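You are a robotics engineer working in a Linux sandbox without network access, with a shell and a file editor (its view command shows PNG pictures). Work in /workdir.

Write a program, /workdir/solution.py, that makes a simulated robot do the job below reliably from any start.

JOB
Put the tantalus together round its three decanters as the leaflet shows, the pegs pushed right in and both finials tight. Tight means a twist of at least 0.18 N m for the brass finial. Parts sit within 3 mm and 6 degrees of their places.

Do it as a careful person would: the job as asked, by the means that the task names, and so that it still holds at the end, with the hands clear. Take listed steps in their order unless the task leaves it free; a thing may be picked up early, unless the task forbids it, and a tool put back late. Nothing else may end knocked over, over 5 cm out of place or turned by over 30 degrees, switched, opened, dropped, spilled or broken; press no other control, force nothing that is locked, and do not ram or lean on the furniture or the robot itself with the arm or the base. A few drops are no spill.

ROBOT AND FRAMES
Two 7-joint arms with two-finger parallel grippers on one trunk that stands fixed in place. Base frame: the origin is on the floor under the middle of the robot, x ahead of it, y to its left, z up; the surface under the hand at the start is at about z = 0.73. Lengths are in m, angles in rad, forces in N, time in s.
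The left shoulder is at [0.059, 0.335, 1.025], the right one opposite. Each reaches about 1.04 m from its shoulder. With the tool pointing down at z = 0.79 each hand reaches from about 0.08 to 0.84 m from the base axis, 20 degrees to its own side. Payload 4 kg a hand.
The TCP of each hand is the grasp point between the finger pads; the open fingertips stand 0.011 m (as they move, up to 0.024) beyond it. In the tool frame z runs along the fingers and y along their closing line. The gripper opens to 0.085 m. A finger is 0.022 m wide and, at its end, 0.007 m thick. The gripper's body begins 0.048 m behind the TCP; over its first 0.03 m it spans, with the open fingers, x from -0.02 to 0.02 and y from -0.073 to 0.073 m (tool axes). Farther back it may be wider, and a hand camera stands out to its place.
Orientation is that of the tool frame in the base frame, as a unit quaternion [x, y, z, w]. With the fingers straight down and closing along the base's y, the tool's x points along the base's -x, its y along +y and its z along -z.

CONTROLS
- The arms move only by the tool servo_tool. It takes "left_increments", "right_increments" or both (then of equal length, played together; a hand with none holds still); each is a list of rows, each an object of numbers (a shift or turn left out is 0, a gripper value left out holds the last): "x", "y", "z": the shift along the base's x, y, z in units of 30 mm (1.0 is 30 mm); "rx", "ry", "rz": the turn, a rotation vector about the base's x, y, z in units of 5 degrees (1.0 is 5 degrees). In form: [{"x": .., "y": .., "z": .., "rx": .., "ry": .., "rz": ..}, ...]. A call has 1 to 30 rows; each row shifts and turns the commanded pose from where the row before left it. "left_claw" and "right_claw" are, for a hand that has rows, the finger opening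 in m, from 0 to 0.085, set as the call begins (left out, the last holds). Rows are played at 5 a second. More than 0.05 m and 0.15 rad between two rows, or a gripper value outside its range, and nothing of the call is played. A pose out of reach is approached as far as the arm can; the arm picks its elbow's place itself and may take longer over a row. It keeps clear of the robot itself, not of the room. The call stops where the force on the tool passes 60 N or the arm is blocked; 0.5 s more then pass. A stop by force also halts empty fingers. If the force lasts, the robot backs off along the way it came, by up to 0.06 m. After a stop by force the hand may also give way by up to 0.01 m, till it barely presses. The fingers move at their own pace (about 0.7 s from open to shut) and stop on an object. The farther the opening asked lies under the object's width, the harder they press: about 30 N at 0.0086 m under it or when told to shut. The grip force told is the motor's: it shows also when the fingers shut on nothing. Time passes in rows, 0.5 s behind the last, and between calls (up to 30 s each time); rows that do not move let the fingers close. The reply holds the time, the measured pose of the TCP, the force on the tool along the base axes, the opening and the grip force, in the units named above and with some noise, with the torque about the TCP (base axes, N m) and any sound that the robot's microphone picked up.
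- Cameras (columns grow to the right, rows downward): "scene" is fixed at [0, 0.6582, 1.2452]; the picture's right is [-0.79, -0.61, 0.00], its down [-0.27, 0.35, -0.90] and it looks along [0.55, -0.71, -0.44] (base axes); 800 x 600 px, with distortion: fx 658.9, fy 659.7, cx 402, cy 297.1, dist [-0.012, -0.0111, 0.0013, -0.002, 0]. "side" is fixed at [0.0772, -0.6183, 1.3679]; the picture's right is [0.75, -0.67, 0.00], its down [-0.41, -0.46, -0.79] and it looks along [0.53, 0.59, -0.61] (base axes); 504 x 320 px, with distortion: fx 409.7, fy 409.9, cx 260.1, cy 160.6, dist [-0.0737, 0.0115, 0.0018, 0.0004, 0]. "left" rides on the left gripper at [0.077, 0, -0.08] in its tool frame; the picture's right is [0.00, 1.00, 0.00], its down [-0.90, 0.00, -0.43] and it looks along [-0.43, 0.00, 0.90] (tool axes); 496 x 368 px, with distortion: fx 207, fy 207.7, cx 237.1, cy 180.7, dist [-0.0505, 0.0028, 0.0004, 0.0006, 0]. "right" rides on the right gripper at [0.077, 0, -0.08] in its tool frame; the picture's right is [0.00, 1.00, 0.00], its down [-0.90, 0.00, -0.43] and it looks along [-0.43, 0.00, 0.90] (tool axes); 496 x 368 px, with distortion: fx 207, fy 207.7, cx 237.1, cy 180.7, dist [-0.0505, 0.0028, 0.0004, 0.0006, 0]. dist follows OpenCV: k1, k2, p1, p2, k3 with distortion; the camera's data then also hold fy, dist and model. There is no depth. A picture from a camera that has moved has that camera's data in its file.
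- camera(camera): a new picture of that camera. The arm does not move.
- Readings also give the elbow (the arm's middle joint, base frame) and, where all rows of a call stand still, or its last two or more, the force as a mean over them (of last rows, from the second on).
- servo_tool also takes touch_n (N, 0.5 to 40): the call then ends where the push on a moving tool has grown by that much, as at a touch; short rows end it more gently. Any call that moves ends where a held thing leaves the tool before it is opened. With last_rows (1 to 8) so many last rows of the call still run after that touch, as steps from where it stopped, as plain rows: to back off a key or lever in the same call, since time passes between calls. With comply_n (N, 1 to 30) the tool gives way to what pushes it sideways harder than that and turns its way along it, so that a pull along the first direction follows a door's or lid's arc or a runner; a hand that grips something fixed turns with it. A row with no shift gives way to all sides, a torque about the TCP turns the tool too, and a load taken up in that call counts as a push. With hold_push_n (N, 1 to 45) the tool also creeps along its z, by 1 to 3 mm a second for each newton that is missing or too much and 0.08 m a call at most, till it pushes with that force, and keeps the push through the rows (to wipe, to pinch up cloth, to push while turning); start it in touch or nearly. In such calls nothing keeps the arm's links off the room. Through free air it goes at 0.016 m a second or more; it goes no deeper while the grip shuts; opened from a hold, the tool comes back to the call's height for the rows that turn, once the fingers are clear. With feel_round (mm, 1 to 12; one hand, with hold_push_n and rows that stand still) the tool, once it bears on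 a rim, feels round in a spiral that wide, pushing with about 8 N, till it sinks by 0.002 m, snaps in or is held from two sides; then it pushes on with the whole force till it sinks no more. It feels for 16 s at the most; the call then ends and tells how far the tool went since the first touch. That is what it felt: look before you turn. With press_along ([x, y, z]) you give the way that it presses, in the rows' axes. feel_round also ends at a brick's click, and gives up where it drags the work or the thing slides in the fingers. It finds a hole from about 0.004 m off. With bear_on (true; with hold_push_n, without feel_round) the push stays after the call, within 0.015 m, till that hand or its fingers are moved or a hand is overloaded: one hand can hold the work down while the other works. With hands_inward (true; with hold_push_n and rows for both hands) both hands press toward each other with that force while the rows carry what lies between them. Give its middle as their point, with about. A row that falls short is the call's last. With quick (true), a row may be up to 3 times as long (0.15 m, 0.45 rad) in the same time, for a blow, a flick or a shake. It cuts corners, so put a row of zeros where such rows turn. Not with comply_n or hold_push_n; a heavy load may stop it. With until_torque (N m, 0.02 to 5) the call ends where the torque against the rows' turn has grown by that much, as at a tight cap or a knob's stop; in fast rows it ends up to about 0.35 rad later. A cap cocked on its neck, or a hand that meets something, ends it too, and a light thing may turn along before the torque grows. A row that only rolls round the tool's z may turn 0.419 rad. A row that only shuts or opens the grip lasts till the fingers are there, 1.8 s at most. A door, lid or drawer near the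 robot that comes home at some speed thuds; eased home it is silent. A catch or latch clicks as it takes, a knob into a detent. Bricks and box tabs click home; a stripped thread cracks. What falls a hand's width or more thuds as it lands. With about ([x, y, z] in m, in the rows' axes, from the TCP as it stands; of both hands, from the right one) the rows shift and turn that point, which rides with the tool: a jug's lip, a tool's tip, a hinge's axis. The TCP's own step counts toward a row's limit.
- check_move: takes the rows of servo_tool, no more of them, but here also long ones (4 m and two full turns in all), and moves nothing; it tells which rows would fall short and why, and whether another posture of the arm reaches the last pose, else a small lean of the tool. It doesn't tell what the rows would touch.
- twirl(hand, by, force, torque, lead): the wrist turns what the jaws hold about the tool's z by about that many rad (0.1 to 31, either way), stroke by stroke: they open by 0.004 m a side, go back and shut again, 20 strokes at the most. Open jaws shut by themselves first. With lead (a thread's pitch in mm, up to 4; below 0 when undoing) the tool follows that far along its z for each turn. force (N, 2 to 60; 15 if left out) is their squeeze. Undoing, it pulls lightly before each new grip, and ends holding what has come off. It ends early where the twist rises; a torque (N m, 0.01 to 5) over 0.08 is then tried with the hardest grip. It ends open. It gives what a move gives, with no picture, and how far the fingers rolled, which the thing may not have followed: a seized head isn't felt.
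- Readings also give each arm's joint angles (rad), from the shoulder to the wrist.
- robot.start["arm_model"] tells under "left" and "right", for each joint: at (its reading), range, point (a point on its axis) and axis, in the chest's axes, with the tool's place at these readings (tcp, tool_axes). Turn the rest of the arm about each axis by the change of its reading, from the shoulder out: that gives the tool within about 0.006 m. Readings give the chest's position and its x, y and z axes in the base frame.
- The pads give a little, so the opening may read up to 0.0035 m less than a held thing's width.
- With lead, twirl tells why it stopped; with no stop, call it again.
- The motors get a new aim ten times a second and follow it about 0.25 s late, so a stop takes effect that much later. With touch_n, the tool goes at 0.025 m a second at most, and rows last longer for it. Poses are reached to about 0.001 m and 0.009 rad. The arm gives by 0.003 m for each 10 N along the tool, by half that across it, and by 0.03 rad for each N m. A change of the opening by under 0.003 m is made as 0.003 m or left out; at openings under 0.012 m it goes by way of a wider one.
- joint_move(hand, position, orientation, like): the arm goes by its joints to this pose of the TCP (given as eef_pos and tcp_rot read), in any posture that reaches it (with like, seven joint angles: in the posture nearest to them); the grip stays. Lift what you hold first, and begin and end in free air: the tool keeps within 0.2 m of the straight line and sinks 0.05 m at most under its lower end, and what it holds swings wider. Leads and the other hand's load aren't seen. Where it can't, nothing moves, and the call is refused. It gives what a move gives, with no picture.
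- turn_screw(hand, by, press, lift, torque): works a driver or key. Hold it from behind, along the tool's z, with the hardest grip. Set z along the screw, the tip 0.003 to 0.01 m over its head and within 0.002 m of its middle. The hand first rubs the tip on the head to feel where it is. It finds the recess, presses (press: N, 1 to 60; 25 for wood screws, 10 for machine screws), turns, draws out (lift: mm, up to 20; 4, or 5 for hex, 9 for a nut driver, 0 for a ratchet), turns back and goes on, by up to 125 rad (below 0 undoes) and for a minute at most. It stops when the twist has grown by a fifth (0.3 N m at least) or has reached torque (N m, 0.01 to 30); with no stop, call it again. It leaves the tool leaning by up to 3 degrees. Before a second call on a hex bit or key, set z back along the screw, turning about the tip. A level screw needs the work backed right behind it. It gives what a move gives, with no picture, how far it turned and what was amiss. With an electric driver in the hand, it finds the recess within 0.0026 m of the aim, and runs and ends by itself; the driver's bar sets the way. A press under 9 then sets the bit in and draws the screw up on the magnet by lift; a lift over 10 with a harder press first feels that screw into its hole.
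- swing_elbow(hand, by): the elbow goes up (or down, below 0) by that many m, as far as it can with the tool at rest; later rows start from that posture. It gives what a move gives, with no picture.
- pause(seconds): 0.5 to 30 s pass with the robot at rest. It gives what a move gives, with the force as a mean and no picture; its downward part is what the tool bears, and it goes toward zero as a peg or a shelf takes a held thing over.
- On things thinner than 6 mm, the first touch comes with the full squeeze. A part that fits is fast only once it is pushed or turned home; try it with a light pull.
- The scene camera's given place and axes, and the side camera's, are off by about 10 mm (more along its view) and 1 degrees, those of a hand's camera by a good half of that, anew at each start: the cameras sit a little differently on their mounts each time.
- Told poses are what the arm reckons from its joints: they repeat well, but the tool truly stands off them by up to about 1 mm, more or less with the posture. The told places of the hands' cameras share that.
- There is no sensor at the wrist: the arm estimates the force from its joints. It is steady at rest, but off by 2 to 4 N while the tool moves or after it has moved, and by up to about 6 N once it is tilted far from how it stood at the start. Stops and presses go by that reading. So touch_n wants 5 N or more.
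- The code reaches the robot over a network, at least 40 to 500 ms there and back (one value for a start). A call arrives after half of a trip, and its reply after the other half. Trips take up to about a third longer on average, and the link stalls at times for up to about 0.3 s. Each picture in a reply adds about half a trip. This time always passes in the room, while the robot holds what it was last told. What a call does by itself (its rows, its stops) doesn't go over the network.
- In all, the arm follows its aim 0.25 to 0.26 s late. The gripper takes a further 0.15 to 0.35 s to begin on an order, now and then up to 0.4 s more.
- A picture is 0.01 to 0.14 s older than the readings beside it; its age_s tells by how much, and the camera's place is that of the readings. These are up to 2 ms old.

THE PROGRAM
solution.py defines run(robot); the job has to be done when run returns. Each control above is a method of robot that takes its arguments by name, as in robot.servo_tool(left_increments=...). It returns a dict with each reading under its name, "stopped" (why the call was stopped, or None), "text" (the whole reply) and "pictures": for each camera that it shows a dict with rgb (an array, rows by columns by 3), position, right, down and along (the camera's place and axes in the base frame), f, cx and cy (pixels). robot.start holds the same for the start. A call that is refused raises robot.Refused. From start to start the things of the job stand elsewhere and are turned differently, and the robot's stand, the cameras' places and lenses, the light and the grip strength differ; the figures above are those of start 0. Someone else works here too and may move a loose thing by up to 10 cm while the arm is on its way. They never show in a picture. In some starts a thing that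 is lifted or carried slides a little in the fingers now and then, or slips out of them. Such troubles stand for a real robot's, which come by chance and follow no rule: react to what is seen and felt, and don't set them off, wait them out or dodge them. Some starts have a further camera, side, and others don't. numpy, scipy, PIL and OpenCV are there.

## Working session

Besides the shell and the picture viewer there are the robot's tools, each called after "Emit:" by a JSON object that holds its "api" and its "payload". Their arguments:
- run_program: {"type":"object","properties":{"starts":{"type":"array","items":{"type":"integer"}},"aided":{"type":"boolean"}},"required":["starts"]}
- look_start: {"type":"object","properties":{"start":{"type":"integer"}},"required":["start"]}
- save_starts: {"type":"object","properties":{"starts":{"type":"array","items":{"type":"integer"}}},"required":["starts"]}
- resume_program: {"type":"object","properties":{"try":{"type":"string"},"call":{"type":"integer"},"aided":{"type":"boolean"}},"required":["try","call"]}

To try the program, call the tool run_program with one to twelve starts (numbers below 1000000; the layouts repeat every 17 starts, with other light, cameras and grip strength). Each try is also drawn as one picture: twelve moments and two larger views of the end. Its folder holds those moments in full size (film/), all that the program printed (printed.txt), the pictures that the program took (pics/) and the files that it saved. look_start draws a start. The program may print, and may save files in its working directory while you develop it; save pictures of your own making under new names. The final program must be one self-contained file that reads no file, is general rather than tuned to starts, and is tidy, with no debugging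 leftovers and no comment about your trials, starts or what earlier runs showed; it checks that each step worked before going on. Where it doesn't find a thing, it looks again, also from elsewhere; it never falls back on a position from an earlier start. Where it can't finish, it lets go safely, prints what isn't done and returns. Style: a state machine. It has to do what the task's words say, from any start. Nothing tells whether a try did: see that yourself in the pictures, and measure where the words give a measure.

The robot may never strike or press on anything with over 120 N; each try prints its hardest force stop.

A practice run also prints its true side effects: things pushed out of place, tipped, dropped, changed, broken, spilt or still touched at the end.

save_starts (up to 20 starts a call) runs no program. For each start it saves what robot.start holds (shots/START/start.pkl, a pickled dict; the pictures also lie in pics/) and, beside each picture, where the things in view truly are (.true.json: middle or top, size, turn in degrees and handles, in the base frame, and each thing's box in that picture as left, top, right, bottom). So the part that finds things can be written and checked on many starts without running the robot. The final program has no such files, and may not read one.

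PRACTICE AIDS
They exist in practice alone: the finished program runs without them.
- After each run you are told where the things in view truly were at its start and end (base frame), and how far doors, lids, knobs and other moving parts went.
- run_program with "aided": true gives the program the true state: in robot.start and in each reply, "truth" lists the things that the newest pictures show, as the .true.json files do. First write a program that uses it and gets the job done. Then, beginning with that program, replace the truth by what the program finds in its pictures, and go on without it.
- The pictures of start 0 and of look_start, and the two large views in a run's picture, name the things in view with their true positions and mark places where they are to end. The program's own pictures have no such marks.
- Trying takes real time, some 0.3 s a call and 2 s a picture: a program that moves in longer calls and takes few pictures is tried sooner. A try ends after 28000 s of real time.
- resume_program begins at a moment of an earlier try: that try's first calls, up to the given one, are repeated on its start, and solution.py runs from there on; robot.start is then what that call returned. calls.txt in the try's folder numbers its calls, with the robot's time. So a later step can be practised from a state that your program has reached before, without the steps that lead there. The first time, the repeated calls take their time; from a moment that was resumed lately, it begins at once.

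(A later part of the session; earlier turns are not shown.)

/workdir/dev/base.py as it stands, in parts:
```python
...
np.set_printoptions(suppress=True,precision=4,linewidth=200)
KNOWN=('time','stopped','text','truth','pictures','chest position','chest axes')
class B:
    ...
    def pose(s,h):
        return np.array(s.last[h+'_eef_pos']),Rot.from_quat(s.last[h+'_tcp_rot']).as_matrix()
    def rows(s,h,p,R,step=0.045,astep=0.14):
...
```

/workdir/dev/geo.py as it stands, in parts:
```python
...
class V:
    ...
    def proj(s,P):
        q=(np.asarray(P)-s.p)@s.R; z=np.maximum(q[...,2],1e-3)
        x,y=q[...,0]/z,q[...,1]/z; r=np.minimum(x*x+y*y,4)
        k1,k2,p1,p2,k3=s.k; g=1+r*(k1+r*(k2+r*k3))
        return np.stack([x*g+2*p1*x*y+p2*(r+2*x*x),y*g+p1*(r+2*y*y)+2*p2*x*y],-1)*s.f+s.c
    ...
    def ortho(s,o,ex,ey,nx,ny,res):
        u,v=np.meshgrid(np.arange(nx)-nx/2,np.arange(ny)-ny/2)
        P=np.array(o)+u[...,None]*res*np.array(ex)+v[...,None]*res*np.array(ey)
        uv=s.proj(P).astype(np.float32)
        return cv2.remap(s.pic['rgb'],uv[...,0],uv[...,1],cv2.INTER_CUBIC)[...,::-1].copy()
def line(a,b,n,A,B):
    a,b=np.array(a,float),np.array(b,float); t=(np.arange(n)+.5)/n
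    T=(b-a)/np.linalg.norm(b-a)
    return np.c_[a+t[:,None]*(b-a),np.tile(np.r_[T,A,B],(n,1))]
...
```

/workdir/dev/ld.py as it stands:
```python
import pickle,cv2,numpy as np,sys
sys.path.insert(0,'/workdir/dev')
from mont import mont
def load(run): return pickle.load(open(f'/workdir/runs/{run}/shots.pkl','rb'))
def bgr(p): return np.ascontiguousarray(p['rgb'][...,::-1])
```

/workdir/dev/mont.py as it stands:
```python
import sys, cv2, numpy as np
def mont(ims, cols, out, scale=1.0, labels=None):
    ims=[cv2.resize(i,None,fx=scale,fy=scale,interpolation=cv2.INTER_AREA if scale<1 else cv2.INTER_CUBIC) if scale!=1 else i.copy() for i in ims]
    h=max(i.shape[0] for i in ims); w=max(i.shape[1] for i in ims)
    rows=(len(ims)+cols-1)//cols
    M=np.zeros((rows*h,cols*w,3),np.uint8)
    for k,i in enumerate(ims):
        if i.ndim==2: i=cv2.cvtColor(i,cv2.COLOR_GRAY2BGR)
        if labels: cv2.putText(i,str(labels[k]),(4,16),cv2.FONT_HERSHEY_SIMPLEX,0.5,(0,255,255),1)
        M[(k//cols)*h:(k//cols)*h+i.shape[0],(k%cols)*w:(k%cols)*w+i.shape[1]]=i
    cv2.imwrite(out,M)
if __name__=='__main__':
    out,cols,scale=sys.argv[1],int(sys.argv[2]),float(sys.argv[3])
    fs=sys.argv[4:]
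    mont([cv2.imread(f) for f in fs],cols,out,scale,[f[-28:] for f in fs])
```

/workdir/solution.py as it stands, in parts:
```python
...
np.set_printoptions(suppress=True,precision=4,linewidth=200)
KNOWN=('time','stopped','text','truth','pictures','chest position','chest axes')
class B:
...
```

View /workdir/view/a.png

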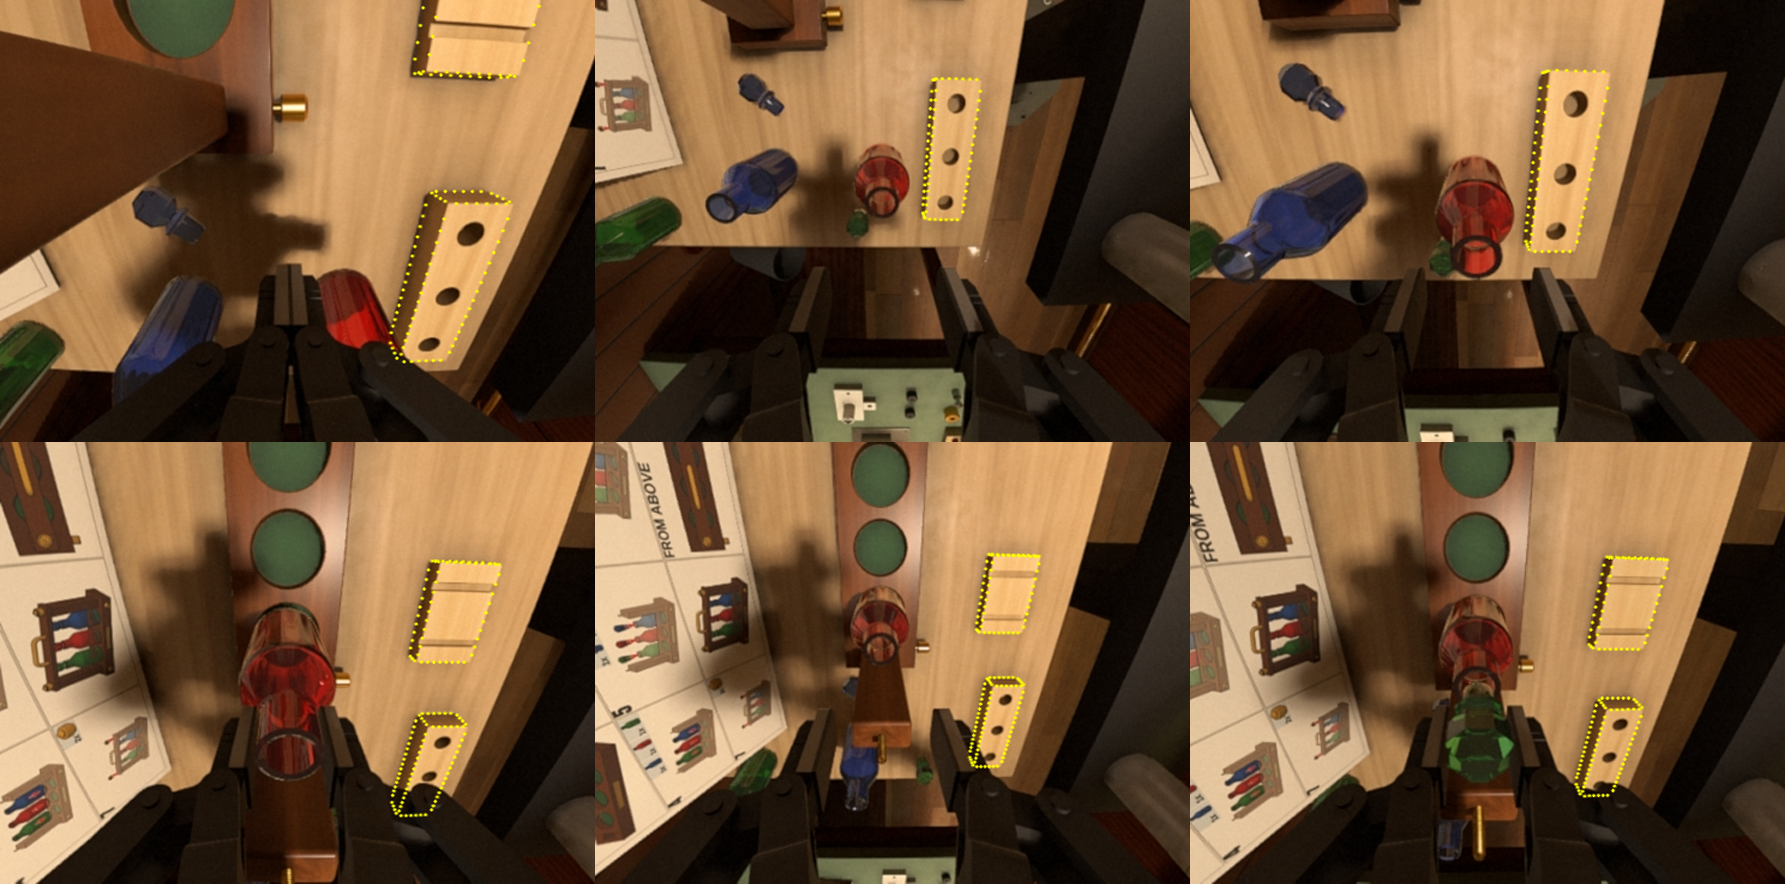

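```bash
cd /workdir
cat > dev/m4.py <<'E'
import sys; sys.path.insert(0,'/workdir/dev')
from ld import *
from geo import *
import glob,json
def toolpose(s,h): return np.array(s['r_'+h+'_eef_pos']),Rot.from_quat(s['r_'+h+'_tcp_rot']).as_matrix()
def grid(v,p,R,sc=2):
    # orthographic view of the tool's x-z plane
    im=v.ortho(p+R[:,2]*-0.13,R[:,0],R[:,2],600,760,0.0005)
    im=((im/255.)**0.55*255).astype(np.uint8)
    for x in range(-140,141,20):
        u=int(300+x*2); cv2.line(im,(u,0),(u,760),(0,255,255) if x==0 else (90,160,90),1); cv2.putText(im,str(x),(u,12),0,0.35,(255,255,255))
    for z in range(-300,61,20):
        w=int(380+(z+130)*2); cv2.line(im,(0,w),(600,w),(0,255,255) if z==0 else (90,160,90),1); cv2.putText(im,str(z),(0,w),0,0.35,(255,255,255))
    return im
ims=[]
best=[]
for i in range(17):
    s=pickle.load(open(f'/workdir/shots/{i}/start.pkl','rb'))
    for c in ('scene','side'):
        if c not in s['pictures']: continue
        v=V(s['pictures'][c])
        for h in ('left','right'):
            p=np.array(s[h+'_eef_pos']); R=Rot.from_quat(s[h+'_tcp_rot']).as_matrix()
            d=p-R[:,2]*0.1-v.p; n=np.linalg.norm(d); uv=v.proj(np.array([p,p-R[:,2]*0.2]))
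            H,W=v.rgb.shape[:2]
            if (uv>0).all() and (uv<[W,H]).all(): best.append((abs(d@R[:,1])/n,n/v.f[0],i,c,h,v,p,R))
best.sort(key=lambda b:-b[0])
for b in best[:8]: print(b[:5])
mont([grid(*b[5:]) for b in best[:3]],3,'view/a.png')
E
python3 dev/m4.py
```

```text
(np.float64(0.9977562557111609), np.float64(0.0016161705705016803), 11, 'scene', 'left')
(np.float64(0.9954063755947761), np.float64(0.0022452478223740717), 16, 'scene', 'left')
(np.float64(0.9906004984337045), np.float64(0.0015798914760931629), 1, 'scene', 'right')
(np.float64(0.9826308561059424), np.float64(0.0016455260623280306), 4, 'scene', 'left')
(np.float64(0.9760884909870753), np.float64(0.0017180199515647431), 8, 'scene', 'left')
(np.float64(0.9689691936919246), np.float64(0.001777515763172517), 9, 'scene', 'left')
(np.float64(0.9440634492919825), np.float64(0.0013056469973048023), 16, 'scene', 'right')
(np.float64(0.9399688754897972), np.float64(0.0015465670824648394), 8, 'side', 'left')
```

View /workdir/view/a.png

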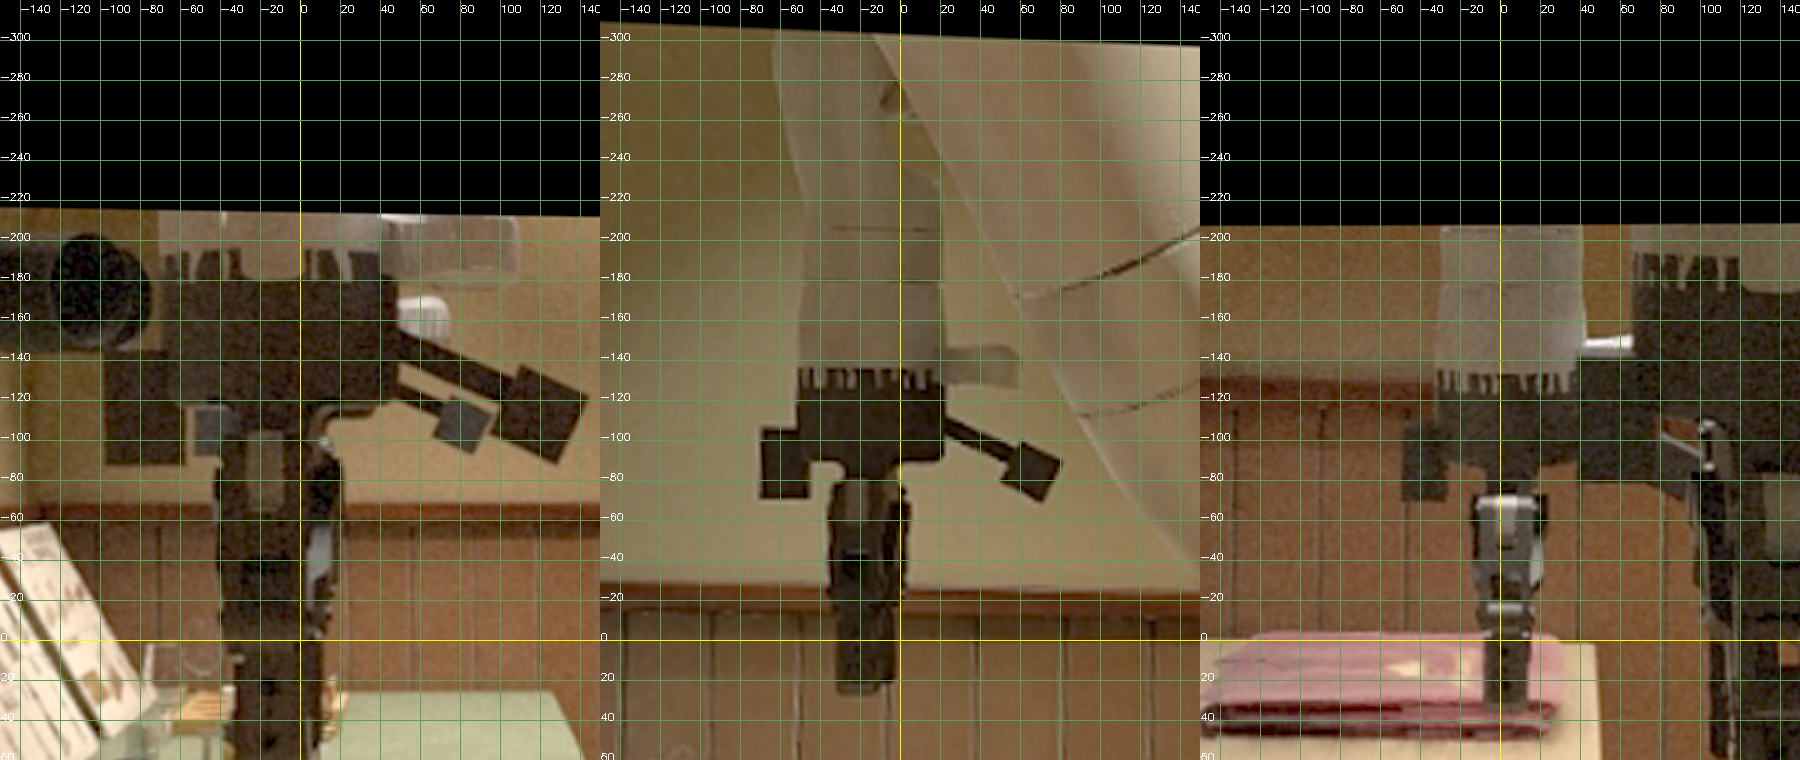

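```bash
cd /workdir
cat > src/a_geometry.py <<'E'
"""Put the tantalus together round its three decanters.

The hand cameras find the parts by their colours and shapes, a planner picks grips and
clear paths, and a state machine works through the steps of the leaflet.
"""
import itertools
from collections import Counter, namedtuple

import cv2
import numpy as np
from scipy.sparse.csgraph import dijkstra
from scipy.spatial.transform import Rotation

MM, DEG = 0.001, np.pi / 180
TABLE = 0.73
X, Y, Z = np.eye(3)
HANDS = ("left", "right")
OUTWARD = {"left": 1, "right": -1}


class Setback(Exception):
    """A step did not go as it should; the message tells how."""


# ---------------------------------------------------------------- frames

def turn(vector):
    """The 4x4 rotation, or stack of them, for a rotation vector."""
    vector = np.asarray(vector, float)
    T = np.tile(np.eye(4), vector.shape[:-1] + (1, 1))
    T[..., :3, :3] = Rotation.from_rotvec(vector).as_matrix()
    return T


def shift(vector):
    """The 4x4 translation, or stack of them, for a vector."""
    vector = np.asarray(vector, float)
    T = np.tile(np.eye(4), vector.shape[:-1] + (1, 1))
    T[..., :3, 3] = vector
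    return T


def moved(T, motion):
    """A pose shifted by motion[:3] and turned by motion[3:] about its own origin."""
    result = turn(motion[3:]) @ T
    result[:3, 3] = T[:3, 3] + motion[:3]
    return result


def between(A, B):
    """The shift and the turn that lead from pose A to pose B."""
    return np.r_[B[:3, 3] - A[:3, 3], Rotation.from_matrix(B[:3, :3] @ A[:3, :3].T).as_rotvec()]


def apply(T, points):
    """Points carried by a pose, or by each pose of a stack."""
    return points @ np.swapaxes(T[..., :3, :3], -1, -2) + T[..., None, :3, 3]


def unit(vector):
    return vector / (np.linalg.norm(vector, axis=-1, keepdims=True) + 1e-12)


def grid(*axes):
    return np.stack(np.meshgrid(*axes, indexing="ij"), -1).reshape(-1, len(axes))


inv, norm = np.linalg.inv, np.linalg.norm
DOWN = turn(Y * np.pi)


# ---------------------------------------------------------------- shapes
# An edge sample is a point, its tangent and the normals of the two faces that meet there.
# A solid is a box (centre, half sizes) whose upright corners are rounded by a radius.

def line(a, b, face, other, pitch=6 * MM):
    count = int(np.clip(norm(b - a) / pitch, 2, 24))
    along = np.linspace(0, 1, 2 * count + 1)[1::2, None]
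    return np.c_[a + along * (b - a), np.tile(np.r_[unit(b - a), face, other], (count, 1))]


def block_edges(centre, half):
    edges = []
    for i, a, b in itertools.product(range(3), (1, -1), (1, -1)):
        along, one, two = np.roll(np.eye(3), -i, 0) * [[0.92], [a], [b]]
        middle = centre + half * (one + two)
        edges.append(line(middle - half * along, middle + half * along, one, two))
    return np.vstack(edges)


def window(centre, u, v):
    """The rim of a rectangle of half sides u and v in a face whose normal is u x v."""
    centre, u, v = (np.array(a, float) * MM for a in (centre, u, v))
    face = unit(np.cross(u, v))
    return np.vstack([line(centre + a - 0.85 * b, centre + a + 0.85 * b, face, face)
                      for a, b in ((u, v), (-u, v), (v, u), (-v, u))])


def ring(centre, radius, face=Z):
    """A level circle that shows from the side of the given face."""
    angles = np.linspace(0, 2 * np.pi, int(np.clip(radius * 1.2, 10, 24)), endpoint=False)
    out = np.c_[np.cos(angles), np.sin(angles), 0 * angles]
    faces = np.tile(face, (len(out), 2))
    return np.c_[(np.array(centre) + radius * out) * MM, np.cross(Z, out), faces]


def carried(T, edges):
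    turned = edges.reshape(-1, 4, 3) @ T[:3, :3].T
    turned[:, 0] += T[:3, 3]
    return turned.reshape(-1, 12)


def lathe_outline(profile, eye):
    """The outline, as seen from eye, of a convex turned body with the profile (z, radius)."""
    angles = np.linspace(0, 2 * np.pi, 48, endpoint=False)
    points = np.vstack([np.c_[r * np.cos(angles), r * np.sin(angles), z + 0 * angles]
                        for z, r in profile])
    ahead = unit(points.mean(0) - eye)
    across = unit(np.cross(ahead, (0.36, 0.48, 0.8)))
    rays = points - eye
    flat = rays @ np.c_[across, np.cross(ahead, across)] / (rays @ ahead)[:, None]
    corners = points[cv2.convexHull((flat * 1000).astype(np.float32), returnPoints=False)[:, 0]]
    corners = np.vstack([corners, corners[:1]])
    sight = unit(corners - eye)
    seen = np.r_[0, np.cumsum(norm(np.diff(sight, axis=0), axis=1))]
    length = seen[-1] * norm(points.mean(0) - eye)
    at = np.linspace(0, seen[-1], int(np.clip(length / (3.5 * MM), 16, 60)), endpoint=False)
    k = np.searchsorted(seen, at, "right") - 1
    step = corners[k + 1] - corners[k]
    P = corners[k] + step * ((at - seen[k]) / (seen[k + 1] - seen[k]))[:, None]
    back = unit(eye - P)
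    out = unit(np.cross(step, back))
    out *= np.sign(((P - points.mean(0)) * out).sum(1))[:, None]
    return np.c_[P, np.cross(back, out), unit(out + back), unit(out - back)]


def solid_distance(points, solids):
    """Signed distances from points (..., 3) to solids (n, 7) in the same frame."""
    q = np.abs(points[..., None, :] - solids[:, :3]) - solids[:, 3:6]
    qx, qy = q[..., 0] + solids[:, 6], q[..., 1] + solids[:, 6]
    side = (np.hypot(np.maximum(qx, 0), np.maximum(qy, 0))
            + np.minimum(np.maximum(qx, qy), 0) - solids[:, 6])
    end = q[..., 2]
    return np.hypot(np.maximum(side, 0), np.maximum(end, 0)) + np.minimum(np.maximum(side, end), 0)


class Shape:
    """A part's form in mm: blocks (centre, size), convex turned pieces and marks on faces.

    rests lists how the part can lie on a level top, as turns from upright, the usual way first.
    """

    def __init__(self, blocks=(), turned=(), marks=(), rests=((0, 0, 0),)):
        self.round = not blocks
        self.blocks = [(np.array(c) * MM, np.array(size) * MM / 2) for c, size in blocks]
        self.turned = [(T, np.array(profile) * MM) for T, profile in turned]
        self.fixed_edges = np.vstack([np.zeros((0, 12)), *marks,
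                                      *(block_edges(*block) for block in self.blocks)])
        solids = [np.r_[centre, half, 0] for centre, half in self.blocks]
        for T, profile in self.turned:
            for (z0, r0), (z1, r1) in zip(profile, profile[1:]):
                slices = max(1, round(abs(r1 - r0) / (4 * MM)))
                for at in (np.arange(slices) + 0.5) / slices:
                    r = r0 + at * (r1 - r0)
                    half = np.abs(T[:3, :3] @ (r, r, (z1 - z0) / slices / 2))
                    centre = T[:3, 3] + T[:3, 2] * (z0 + at * (z1 - z0))
                    solids.append(np.r_[centre, half, r * round(abs(T[2, 2]))])
        self.solids = np.array(solids)
        self.low = (self.solids[:, :3] - self.solids[:, 3:6]).min(0)
        self.high = (self.solids[:, :3] + self.solids[:, 3:6]).max(0)
        self.middle = (self.low + self.high) / 2
        self.radius = norm(self.high - self.low) / 2
        self.skin = self.skin_points()
        self.rests = [turn(np.array(vector) * DEG) for vector in rests]
        for T in self.rests:
            T[:3, 3] = -T[:3, :3] @ self.middle
            T[2, 3] -= apply(T, self.skin)[:, 2].min()

    def skin_points(self):
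        points = [block_edges(*block)[::2, :3] for block in self.blocks]
        points += [centre + half * grid(*[(-1, 1)] * 3) for centre, half in self.blocks]
        angles = np.linspace(0, 2 * np.pi, 8, endpoint=False)
        for T, profile in self.turned:
            heights = np.union1d(profile[:, 0], np.arange(*profile[[0, -1], 0], 20 * MM))
            for z, r in zip(heights, np.interp(heights, *profile.T)):
                circle = np.c_[r * np.cos(angles), r * np.sin(angles), z + 0 * angles]
                points.append(apply(T, circle))
        return np.vstack(points)

    def distance(self, points):
        return solid_distance(points, self.solids).min(-1)

    def edges(self, eye):
        """The edge samples for an eye at the given place in the part's frame."""
        outlines = [carried(T, lathe_outline(profile, apply(inv(T), eye)[0]))
                    for T, profile in self.turned]
        return np.vstack([self.fixed_edges, *outlines])


UPRIGHT = np.eye(4)
PLINTH_TOP, PLINTH_FRONT, POCKET_FLOOR, POCKET_PITCH = 34 * MM, 47.5 * MM, 20 * MM, 72 * MM
POST_SPAN, PEG_HEIGHT, PEG_HEAD, PEG_LENGTH = 128 * MM, 19.5 * MM, 16 * MM, 88 * MM
TENON, POST_TOP, STUD_TOP, BAR_THICK = 27 * MM, 186 * MM, 211 * MM, 13.5 * MM
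NECK_TOP, PLUG = 134 * MM, 17 * MM

PLINTH = Shape(
    blocks=[((0, 0, 17), (303.6, 94.7, 33.4))],
    marks=[*(ring((x, 0, 33.7), 30.5) for x in (-72, 0, 72)),
           *(window((x, 0, 33.7), (9.9, 0, 0), (0, 18.9, 0)) for x in (-128, 128)),
           *(window((x, -47.4, 19.5), (3.9, 0, 0), (0, 0, 3.9)) for x in (-128, 128)),
           window((0, -47.4, 17.5), (45, 0, 0), (0, 0, 8))])
POST = Shape(
    blocks=[((0, 0, 13.5), (18, 36, 27)), ((0, 0, 106.5), (25, 45, 159))],
    turned=[(UPRIGHT, [(186, 2.9), (211, 2.9)])],
    marks=[window((0, y, 12.5), (3.9, 0, 0), (0, 0, -3.9 * np.sign(y))) for y in (-18, 18)],
    rests=[(90, 0, 0), (0, 90, 0)])
BAR = Shape(
    blocks=[((0, 0, 6.75), (292, 38, 13.5))],
    turned=[(shift(Z * 52 * MM) @ turn(Y * np.pi / 2), [(-36, 6), (36, 6)]),
            *(((shift(X * x * MM)), [(13.5, 6), (46, 6)]) for x in (-45, 45))],
    marks=[ring((x, 0, 13.5), 4) for x in (-128, 128)],
    rests=[(0, 0, 0), (90, 0, 0), (109, 0, 0)])
PEG = Shape(
    turned=[(UPRIGHT, [(0, 6.3), (1.2, 7.5), (16, 7.5)]),
            (UPRIGHT, [(16, 3.15), (84, 3.15), (88, 2)])],
    rests=[(0, 93.6, 0), (0, 0, 0)])
DECANTER = Shape(
    turned=[(UPRIGHT, [(0, 27), (2, 29), (82, 29), (110, 13)]),
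            (UPRIGHT, [(110, 13), (128, 13)]), (UPRIGHT, [(128, 14.4), (134, 14.4)])],
    rests=[(0, 0, 0), (0, 90, 0)])
STOPPER = Shape(
    turned=[(UPRIGHT, [(0, 8), (17, 8)]), (UPRIGHT, [(17, 12), (21, 12)]),
            (UPRIGHT, [(23, 7), (32, 14.5), (42, 14.5), (52, 7)])],
    rests=[(0, 0, 0), (0, 80, 0), (0, 115, 0), (0, 180, 0)])
FINIAL = Shape(
    turned=[(UPRIGHT, [(0, 12.9), (13, 12.9), (16, 10), (26, 1)])],
    rests=[(0, 0, 0), (0, 90, 0), (0, 135, 0)])
PEG_REST = Shape(blocks=[((0, 0, 8.7), (59.5, 99.5, 17.4))])
RACK = Shape(blocks=[((0, 0, 12.8), (49.5, 169.5, 25.6))])
LEAFLET = Shape(blocks=[((0, 0, 163), (4, 420, 326))], rests=[(0, 36, 0)])


class Part:
    """A thing on the table: its pose is in the base frame, None as long as it is not found."""

    def __init__(self, name, shape, colour, loose=True):
        self.name, self.shape, self.colour, self.loose = name, shape, colour, loose
        self.pose = None

    @property
    def centre(self):
        return apply(self.pose, self.shape.middle)[0]


def tip_reach(width):
    """How far the fingertips stand beyond the TCP: they swing forward as the jaws shut."""
    return min(np.sqrt(0.05715 ** 2 - (width / 2 - 0.0049) ** 2) - 0.032, 0.0243)


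def hand_spheres(width):
    """The hand at an opening as spheres (x, y, z, radius) in the tool frame."""
    w, tip = width / MM / 2, tip_reach(width) / MM
    elbow = -63 - 24 * width / 0.085
    finger = [(x, w + 3.6, tip - s, 3.8) for x in (-7.2, 0, 7.2) for s in (3.8, 11, 19, 27, 34)]
    finger += [(x, w + y, tip - s, r) for x in (-6, 6)
               for y, s, r in ((7.5, 24, 5), (10, 33, 7), (15, 42, 8), (24, 51, 9))]
    for at in (0.25, 0.5, 0.75, 1):
        finger += [(x, (w + 25) * (1 - at) + 60 * at, (tip - 51) * (1 - at) + elbow * at, 12)
                   for x in (-5, 5)]
    for at in (0.05, 0.35, 0.65):
        finger += [(x, (w + 8) * (1 - at) + 13 * at, (tip - 45) * (1 - at) - 77 * at, 7)
                   for x in (-13, 13)]
    side = finger + [(0, 18, -69, 21), (0, 42, -82, 21), (82, 9, -95, 19), (-41, 9, -94, 17),
                     (-41, 9, -108, 17), (58, 28, -149, 20)]
    body = [(0, 0, -z, 42) for z in (118, 145, 175, 205)] + [(0, 0, -z, 52) for z in (255, 310)]
    body += [(52, 0, -112, 12), (60, 0, -149, 20)]
    return np.array(side + [(x, -y, z, r) for x, y, z, r in side] + body) * MM
E
cat > src/b_vision.py <<'E'


# ---------------------------------------------------------------- pictures

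class View:
    """A picture of a hand camera, with the tool's pose and opening at that moment."""

    def __init__(self, picture, mount, tool, width):
        self.mount, self.tool = mount, tool
        self.told = shift(picture["position"])
        axes = np.c_[picture["right"], picture["down"], picture["along"]]
        self.told[:3, :3] = Rotation.from_matrix(axes).as_matrix()
        self.focal = np.array([picture["f"], picture.get("fy", picture["f"])])
        self.centre = np.array([picture["cx"], picture["cy"]])
        self.dist = picture.get("dist", (0,) * 5)
        self.rgb = picture["rgb"]
        self.light = ((self.rgb / 255) ** 2.2).astype(np.float32)
        self.open = self.past_the_hand(width)
        self.colours = None

    @property
    def pose(self):
        return self.told @ self.mount

    def project(self, points):
        """Pixel places of points in the base frame; what is not ahead lands far outside."""
        pose = self.pose
        local = (points - pose[:3, 3]) @ pose[:3, :3]
        depth = np.maximum(local[..., 2], 1e-3)
        x, y = local[..., 0] / depth, local[..., 1] / depth
        rr = np.minimum(x * x + y * y, 4)
        k1, k2, p1, p2, k3 = self.dist
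        gain = 1 + rr * (k1 + rr * (k2 + rr * k3))
        pixels = np.stack([x * gain + 2 * p1 * x * y + p2 * (rr + 2 * x * x),
                           y * gain + 2 * p2 * x * y + p1 * (rr + 2 * y * y)], -1)
        return np.where(local[..., 2:] > 0.02, pixels * self.focal + self.centre, -1e4)

    def past_the_hand(self, width):
        """The mask of the pixels that the hand's own fingers leave free."""
        mask = np.zeros(self.rgb.shape[:2], np.uint8)
        mask[4:-4, 4:-4] = 1
        spheres = hand_spheres(width)
        spheres = spheres[(spheres[:, 2] > -0.09) & (np.abs(spheres[:, 0]) < 0.02)]
        centres = apply(self.tool, spheres[:, :3])
        depths = (centres - self.pose[:3, 3]) @ self.pose[:3, 2]
        for pixel, radius in zip(self.project(centres), spheres[:, 3] / depths * self.focal[0]):
            if np.abs(pixel).max() < 2000:
                cv2.circle(mask, tuple(np.round(pixel).astype(int)), int(radius * 1.1 + 2.5), 0, -1)
        return mask

    @staticmethod
    def sample(image, pixels, how=cv2.INTER_LINEAR):
        """The image's values at pixel places (n, m, 2), zero outside it."""
        return cv2.remap(image, pixels.astype(np.float32), None, how)

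    def shows(self, points, pixels, blockers):
        """Which points are in the picture, neither behind the hand nor behind a blocker."""
        seen = self.sample(self.open, pixels[None], cv2.INTER_NEAREST)[0] > 0
        for shape, pose, slack in blockers:
            eye = apply(inv(pose), self.pose[:3, 3])
            rays = apply(inv(pose), points)[:, None] - eye + 1e-9
            half = shape.solids[:, 3:6] + slack
            half[:, :2] -= 0.15 * shape.solids[:, 6:]
            ends = [(shape.solids[:, :3] + side * np.maximum(half, 0) - eye) / rays
                    for side in (-1, 1)]
            enter, leave = np.minimum(*ends).max(-1), np.maximum(*ends).min(-1)
            before = 1 - (3 * MM + 2 * max(slack, 0)) / norm(rays, axis=-1)
            seen &= ~((enter < leave) & (leave > 0) & (enter < before)).any(1)
        return seen


class Trace:
    """The visible edge samples of a part in a view, and the picture's contrast across them."""

    STEP = 0.5

    def __init__(self, view, part, pose, others, reach):
        self.view = view
        eye = view.pose[:3, 3]
        edges = carried(pose, part.shape.edges(apply(inv(pose), eye)[0]))
        back = unit(eye - edges[:, :3])
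        one, two = (back * edges[:, 6:9]).sum(1), (back * edges[:, 9:12]).sum(1)
        keep = (np.maximum(one, two) > 0.15) & (np.minimum(abs(one), abs(two)) > 0.08)
        blockers = [(part.shape, pose, -0.7 * MM)] + [(p.shape, p.pose, 1.5 * MM) for p in others]
        keep &= view.shows(edges[:, :3], view.project(edges[:, :3]), blockers)
        edges, self.outline = edges[keep], (one * two < 0)[keep]
        self.local = apply(inv(pose), edges[:, :3])
        self.pixels = view.project(edges[:, :3])
        along = unit(view.project(edges[:, :3] + 1e-4 * edges[:, 3:6]) - self.pixels)
        self.normal = along[:, ::-1] * (-1, 1)
        outward = view.project(edges[:, :3] + 1e-4 * (edges[:, 6:9] + edges[:, 9:12])) - self.pixels
        self.normal *= np.where((outward * self.normal).sum(1) < 0, -1, 1)[:, None]
        self.offsets = np.arange(-reach - 1, reach + 1.01, self.STEP)
        self.contrast = np.zeros((len(edges), len(self.offsets)))
        if len(edges):
            steps = np.arange(-reach - 2, reach + 2.01, self.STEP)
            across = self.pixels[:, None] + steps[:, None] * self.normal[:, None]
            light = sum(view.sample(view.light, across + k * along[:, None], cv2.INTER_CUBIC)
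                        for k in (-1, 0, 1)).clip(0) / 3
            self.rise = norm(light[:, 4:] - light[:, :-4], axis=2)
            level = (light[:, 4:] + light[:, :-4]).mean(2) / 2
            self.contrast = self.rise / (level + 0.004) ** 0.75

    def best_slide(self, reach):
        """The shift in the picture that lays the most samples on edges."""
        slides = grid(*[np.arange(-reach, reach + 0.1)] * 2)
        slides = slides[norm(slides, axis=1) <= reach]
        columns = np.round((slides @ self.normal.T - self.offsets[0]) / self.STEP).astype(int)
        found = np.sqrt(np.minimum(self.contrast, 1))[np.arange(len(self.normal)), columns].mean(1)
        return slides[np.argmax(found * (1 - 0.1 * (norm(slides, axis=1) / reach) ** 2))]

    def match(self, spread, slide=(0, 0)):
        """For each sample the offset to the likeliest edge near it, and that edge's weight."""
        rise = self.rise
        peak = np.zeros(rise.shape, bool)
        peak[:, 1:-1] = (rise[:, 1:-1] >= rise[:, :-2]) & (rise[:, 1:-1] > rise[:, 2:])
        away = self.offsets - (self.normal @ slide)[:, None]
        merit = peak * np.minimum(self.contrast, 0.6) * np.exp(-0.5 * (away / spread) ** 2)
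        rows, k = np.arange(len(rise)), merit.argmax(1).clip(1, rise.shape[1] - 2)
        a, b, c = rise[rows, k - 1], rise[rows, k], rise[rows, k + 1]
        offset = self.offsets[k] + self.STEP * 0.5 * (a - c) / np.minimum(a - 2 * b + c, -1e-9)
        weight = np.clip((self.contrast[rows, k] - 0.06) / 0.25, 0, 1) * (merit[rows, k] > 0.01)
        return np.where(weight > 0, offset, 0), weight


Fit = namedtuple("Fit", "pose share count")


def doubt(sizes, axes=UPRIGHT):
    """How firmly a pose is known, from its likely errors (mm, degrees) along some axes."""
    both = np.kron(np.eye(2), axes[:3, :3])
    return both @ np.diag(1 / (np.array(sizes) * np.repeat((MM, DEG), 3)) ** 2) @ both.T


ON_TABLE = doubt((15, 15, 0.5, 0.15, 0.15, 8))


def fit_edges(views, priors, others=(), reach=8, mounts=()):
    """Lay the models of parts on the edges in the views; gives a Fit for each.

    priors holds for each part how firmly its pose is known. The camera mounts that are listed
    are corrected along the way.
    """
    parts = list(priors)
    middles = [shift(part.shape.middle) for part in parts]
    first = [part.pose @ middle for part, middle in zip(parts, middles)]
    now = [T.copy() for T in first]
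    size = 7 * len(parts) + 6 * len(mounts)
    swell = np.zeros(len(parts))
    spreads = [s for s in (2.5, 2.0, 1.5, 1.2, 1.0) if s <= reach]
    for spread in spreads:
        sliding = spread == spreads[0] and reach > 3
        matches = []
        for (i, part), view in itertools.product(enumerate(parts), views):
            rest = [p for p in others if p is not part and p.pose is not None]
            trace = Trace(view, part, now[i] @ inv(middles[i]), rest, reach + 3 if sliding else 5)
            if len(trace.local) >= 6:
                slide = trace.best_slide(reach) if sliding else np.zeros(2)
                offset, weight = trace.match(spread, slide)
                matches.append((i, trace, trace.pixels + offset[:, None] * trace.normal, weight))
        for again in range(3):
            H, g = np.zeros((size, size)), np.zeros(size)
            hits, counts = np.zeros(len(parts)), np.zeros(len(parts))
            for i, trace, target, weight in matches:
                view = trace.view
                P = apply(now[i] @ inv(middles[i]), trace.local)
                pixels = view.project(P + np.r_[np.zeros((1, 3)), 1e-5 * np.eye(3)][:, None])
                across = ((pixels - target) * trace.normal).sum(-1)
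                error, slope = across[0] + swell[i] * trace.outline, (across[1:] - across[0]).T / 1e-5
                J = np.zeros((len(P), size))
                J[:, 7 * i:7 * i + 7] = np.c_[slope, np.cross(P - now[i][:3, 3], slope), trace.outline]
                for k, mount in enumerate(mounts):
                    if mount is view.mount:
                        at = 7 * len(parts) + 6 * k
                        lever = np.cross(P - view.pose[:3, 3], slope)
                        J[:, at:at + 6] = -np.c_[slope @ view.told[:3, :3], lever @ view.told[:3, :3]]
                scale = reach if sliding and not again else 0.45 * spread
                trust = weight / (1 + (error / scale) ** 2) / (0.15 + 0.01 * len(P))
                H += J.T @ (J * trust[:, None])
                g += J.T @ (trust * error)
                hits[i] += ((weight > 0.2) & (abs(error) < 0.8)).sum()
                counts[i] += len(P)
            firm = [(7 * i, priors[p], between(first[i], now[i])) for i, p in enumerate(parts)]
            firm += [(7 * i + 6, np.eye(1) / 0.4 ** 2, swell[i:i + 1]) for i in range(len(parts))]
            firm += [(7 * len(parts) + 6 * k, doubt((5, 5, 7, 0.6, 0.6, 0.6)), between(UPRIGHT, mount))
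                     for k, mount in enumerate(mounts)]
            for at, firmness, strayed in firm:
                span = slice(at, at + len(strayed))
                H[span, span] += firmness
                g[span] += firmness @ strayed
            step = -np.linalg.solve(H, g)
            for i in range(len(parts)):
                now[i] = moved(now[i], step[7 * i:7 * i + 6])
                swell[i] += step[7 * i + 6]
            for k, mount in enumerate(mounts):
                mount[:] = moved(mount, step[7 * len(parts) + 6 * k:][:6])
    return [Fit(T @ inv(middle), hit / max(count, 1), int(count))
            for T, middle, hit, count in zip(now, middles, hits, counts)]
E
cat > dev/build.py <<'E'
import sys,glob
src=''.join(open(f).read() for f in sorted(glob.glob('/workdir/src/*.py')))
open('/workdir/dev/sol.py','w').write(src)
if len(sys.argv)>1:
    open('/workdir/solution.py','w').write(src+''.join('\n'+open('/workdir/dev/'+f+'.py').read() for f in sys.argv[1:] if f!='final'))
E
cat > dev/util.py <<'E'
import sys,os,pickle,json,glob,time
sys.path.insert(0,'/workdir/dev')
os.system('python3 /workdir/dev/build.py')
from sol import *
from mont import mont
np.set_printoptions(suppress=True,precision=2,linewidth=200)
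def load(run): return pickle.load(open(glob.glob(f'/workdir/runs/{run}*/shots.pkl')[0],'rb'))
def toolof(r,h,pre=''):
    T=shift(r[pre+h+'_eef_pos']); T[:3,:3]=Rotation.from_quat(r[pre+h+'_tcp_rot']).as_matrix(); return T
def oldview(s,mount):
    h=s['cam']; v=View(s,mount,toolof(s,h,'r_'),s['r_'+h+'_width']); v.truth=s['truth']; return v
def canvas(v,sc=2,gam=0.8,mask=False):
    im=(((v.rgb/255.)**gam)*255).astype(np.uint8)[...,::-1].copy()
    if mask: im[...,0][v.open==0]=120
    return cv2.resize(im,None,fx=sc,fy=sc,interpolation=cv2.INTER_CUBIC)
def dots(im,px,sc=2,col=(0,255,255)):
    for u in (px+.5)*sc-.5:
        if abs(u).max()<1e4: cv2.circle(im,(int(round(u[0]*8)),int(round(u[1]*8))),6,col,-1,cv2.LINE_AA,3)
def overlay(v,parts,sc=2,mask=False,gam=0.8):
    im=canvas(v,sc,gam,mask); parts=[p for p in parts if p.pose is not None]
    for p in parts:
        t=Trace(v,p,p.pose,[q for q in parts if q is not p],3)
        if len(t.local):
            o,w=t.match(1.0); ok=(w>0.2)&(abs(o)<0.9)
            dots(im,t.pixels[ok],sc,(0,255,0)); dots(im,t.pixels[~ok],sc,(255,0,255))
    return im
def crop(im,v,P,half,sc):
    c=np.round(v.project(np.array(P)[None])[0]*sc).astype(int); h=int(half*sc)
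    im=cv2.copyMakeBorder(im,h,h,h,h,0); c=np.clip(c,0,[im.shape[1]-2*h,im.shape[0]-2*h]); return im[c[1]:c[1]+2*h,c[0]:c[0]+2*h]
SH={'tantalus plinth':(PLINTH,'wood'),'end post':(POST,'wood'),'locking bar':(BAR,'wood'),'brass peg':(PEG,'brass'),'brass finial':(FINIAL,'brass'),'tantalus leaflet':(LEAFLET,'paper')}
for c in ('red','green','blue'): SH[c+' decanter']=(DECANTER,c); SH[c+' stopper']=(STOPPER,c)
def truepart(t):
    """pose from a truth entry (axis direction of lying round things is a guess from yaw)"""
    sh,c=SH[t['name']]; p=Part(t['name'],sh,c); yaw=t['yaw']*DEG; tilt=t.get('tilt',0)*DEG
    if sh is POST and tilt>0.5: R=turn(Z*yaw)@turn(X*np.pi/2)
    elif sh is PEG: R=turn(Z*(yaw-np.pi/2))@turn(Y*tilt)
    elif sh is LEAFLET: R=turn(Z*(yaw+np.pi/2))@turn(Y*36*DEG)
    elif sh.round: R=turn(Z*(yaw-np.pi/2))@turn(Y*tilt)
    else: R=turn(Z*yaw)
    p.pose=shift(t['centre'])@R@shift(-sh.middle); return p
M0=moved(np.eye(4),np.array([-2.24,-2.92,7.61,3.44,4.98,0.37])*1e-3)
E
cat > dev/t1.py <<'E'
from util import *
S=load('011')
ims=[]
for i in (0,2,4,7,11,12,13,15):
    v=oldview(S[i],M0); P=[truepart(t) for t in v.truth]
    ims.append(overlay(v,P,1.5,mask=True))
mont(ims[:6],3,'/workdir/view/a.png',0.88)
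print([t for t in v.truth if 'leaf' in t['name']])
E
cd dev && python3 t1.py
```

```text
[{'name': 'tantalus leaflet', 'centre': [0.816, 0.007, 0.863], 'size': [0.42, 0.193, 0.265], 'yaw': -89.0, 'tilt': 0, 'foot_top_z': [0.73, 0.995]}]
```

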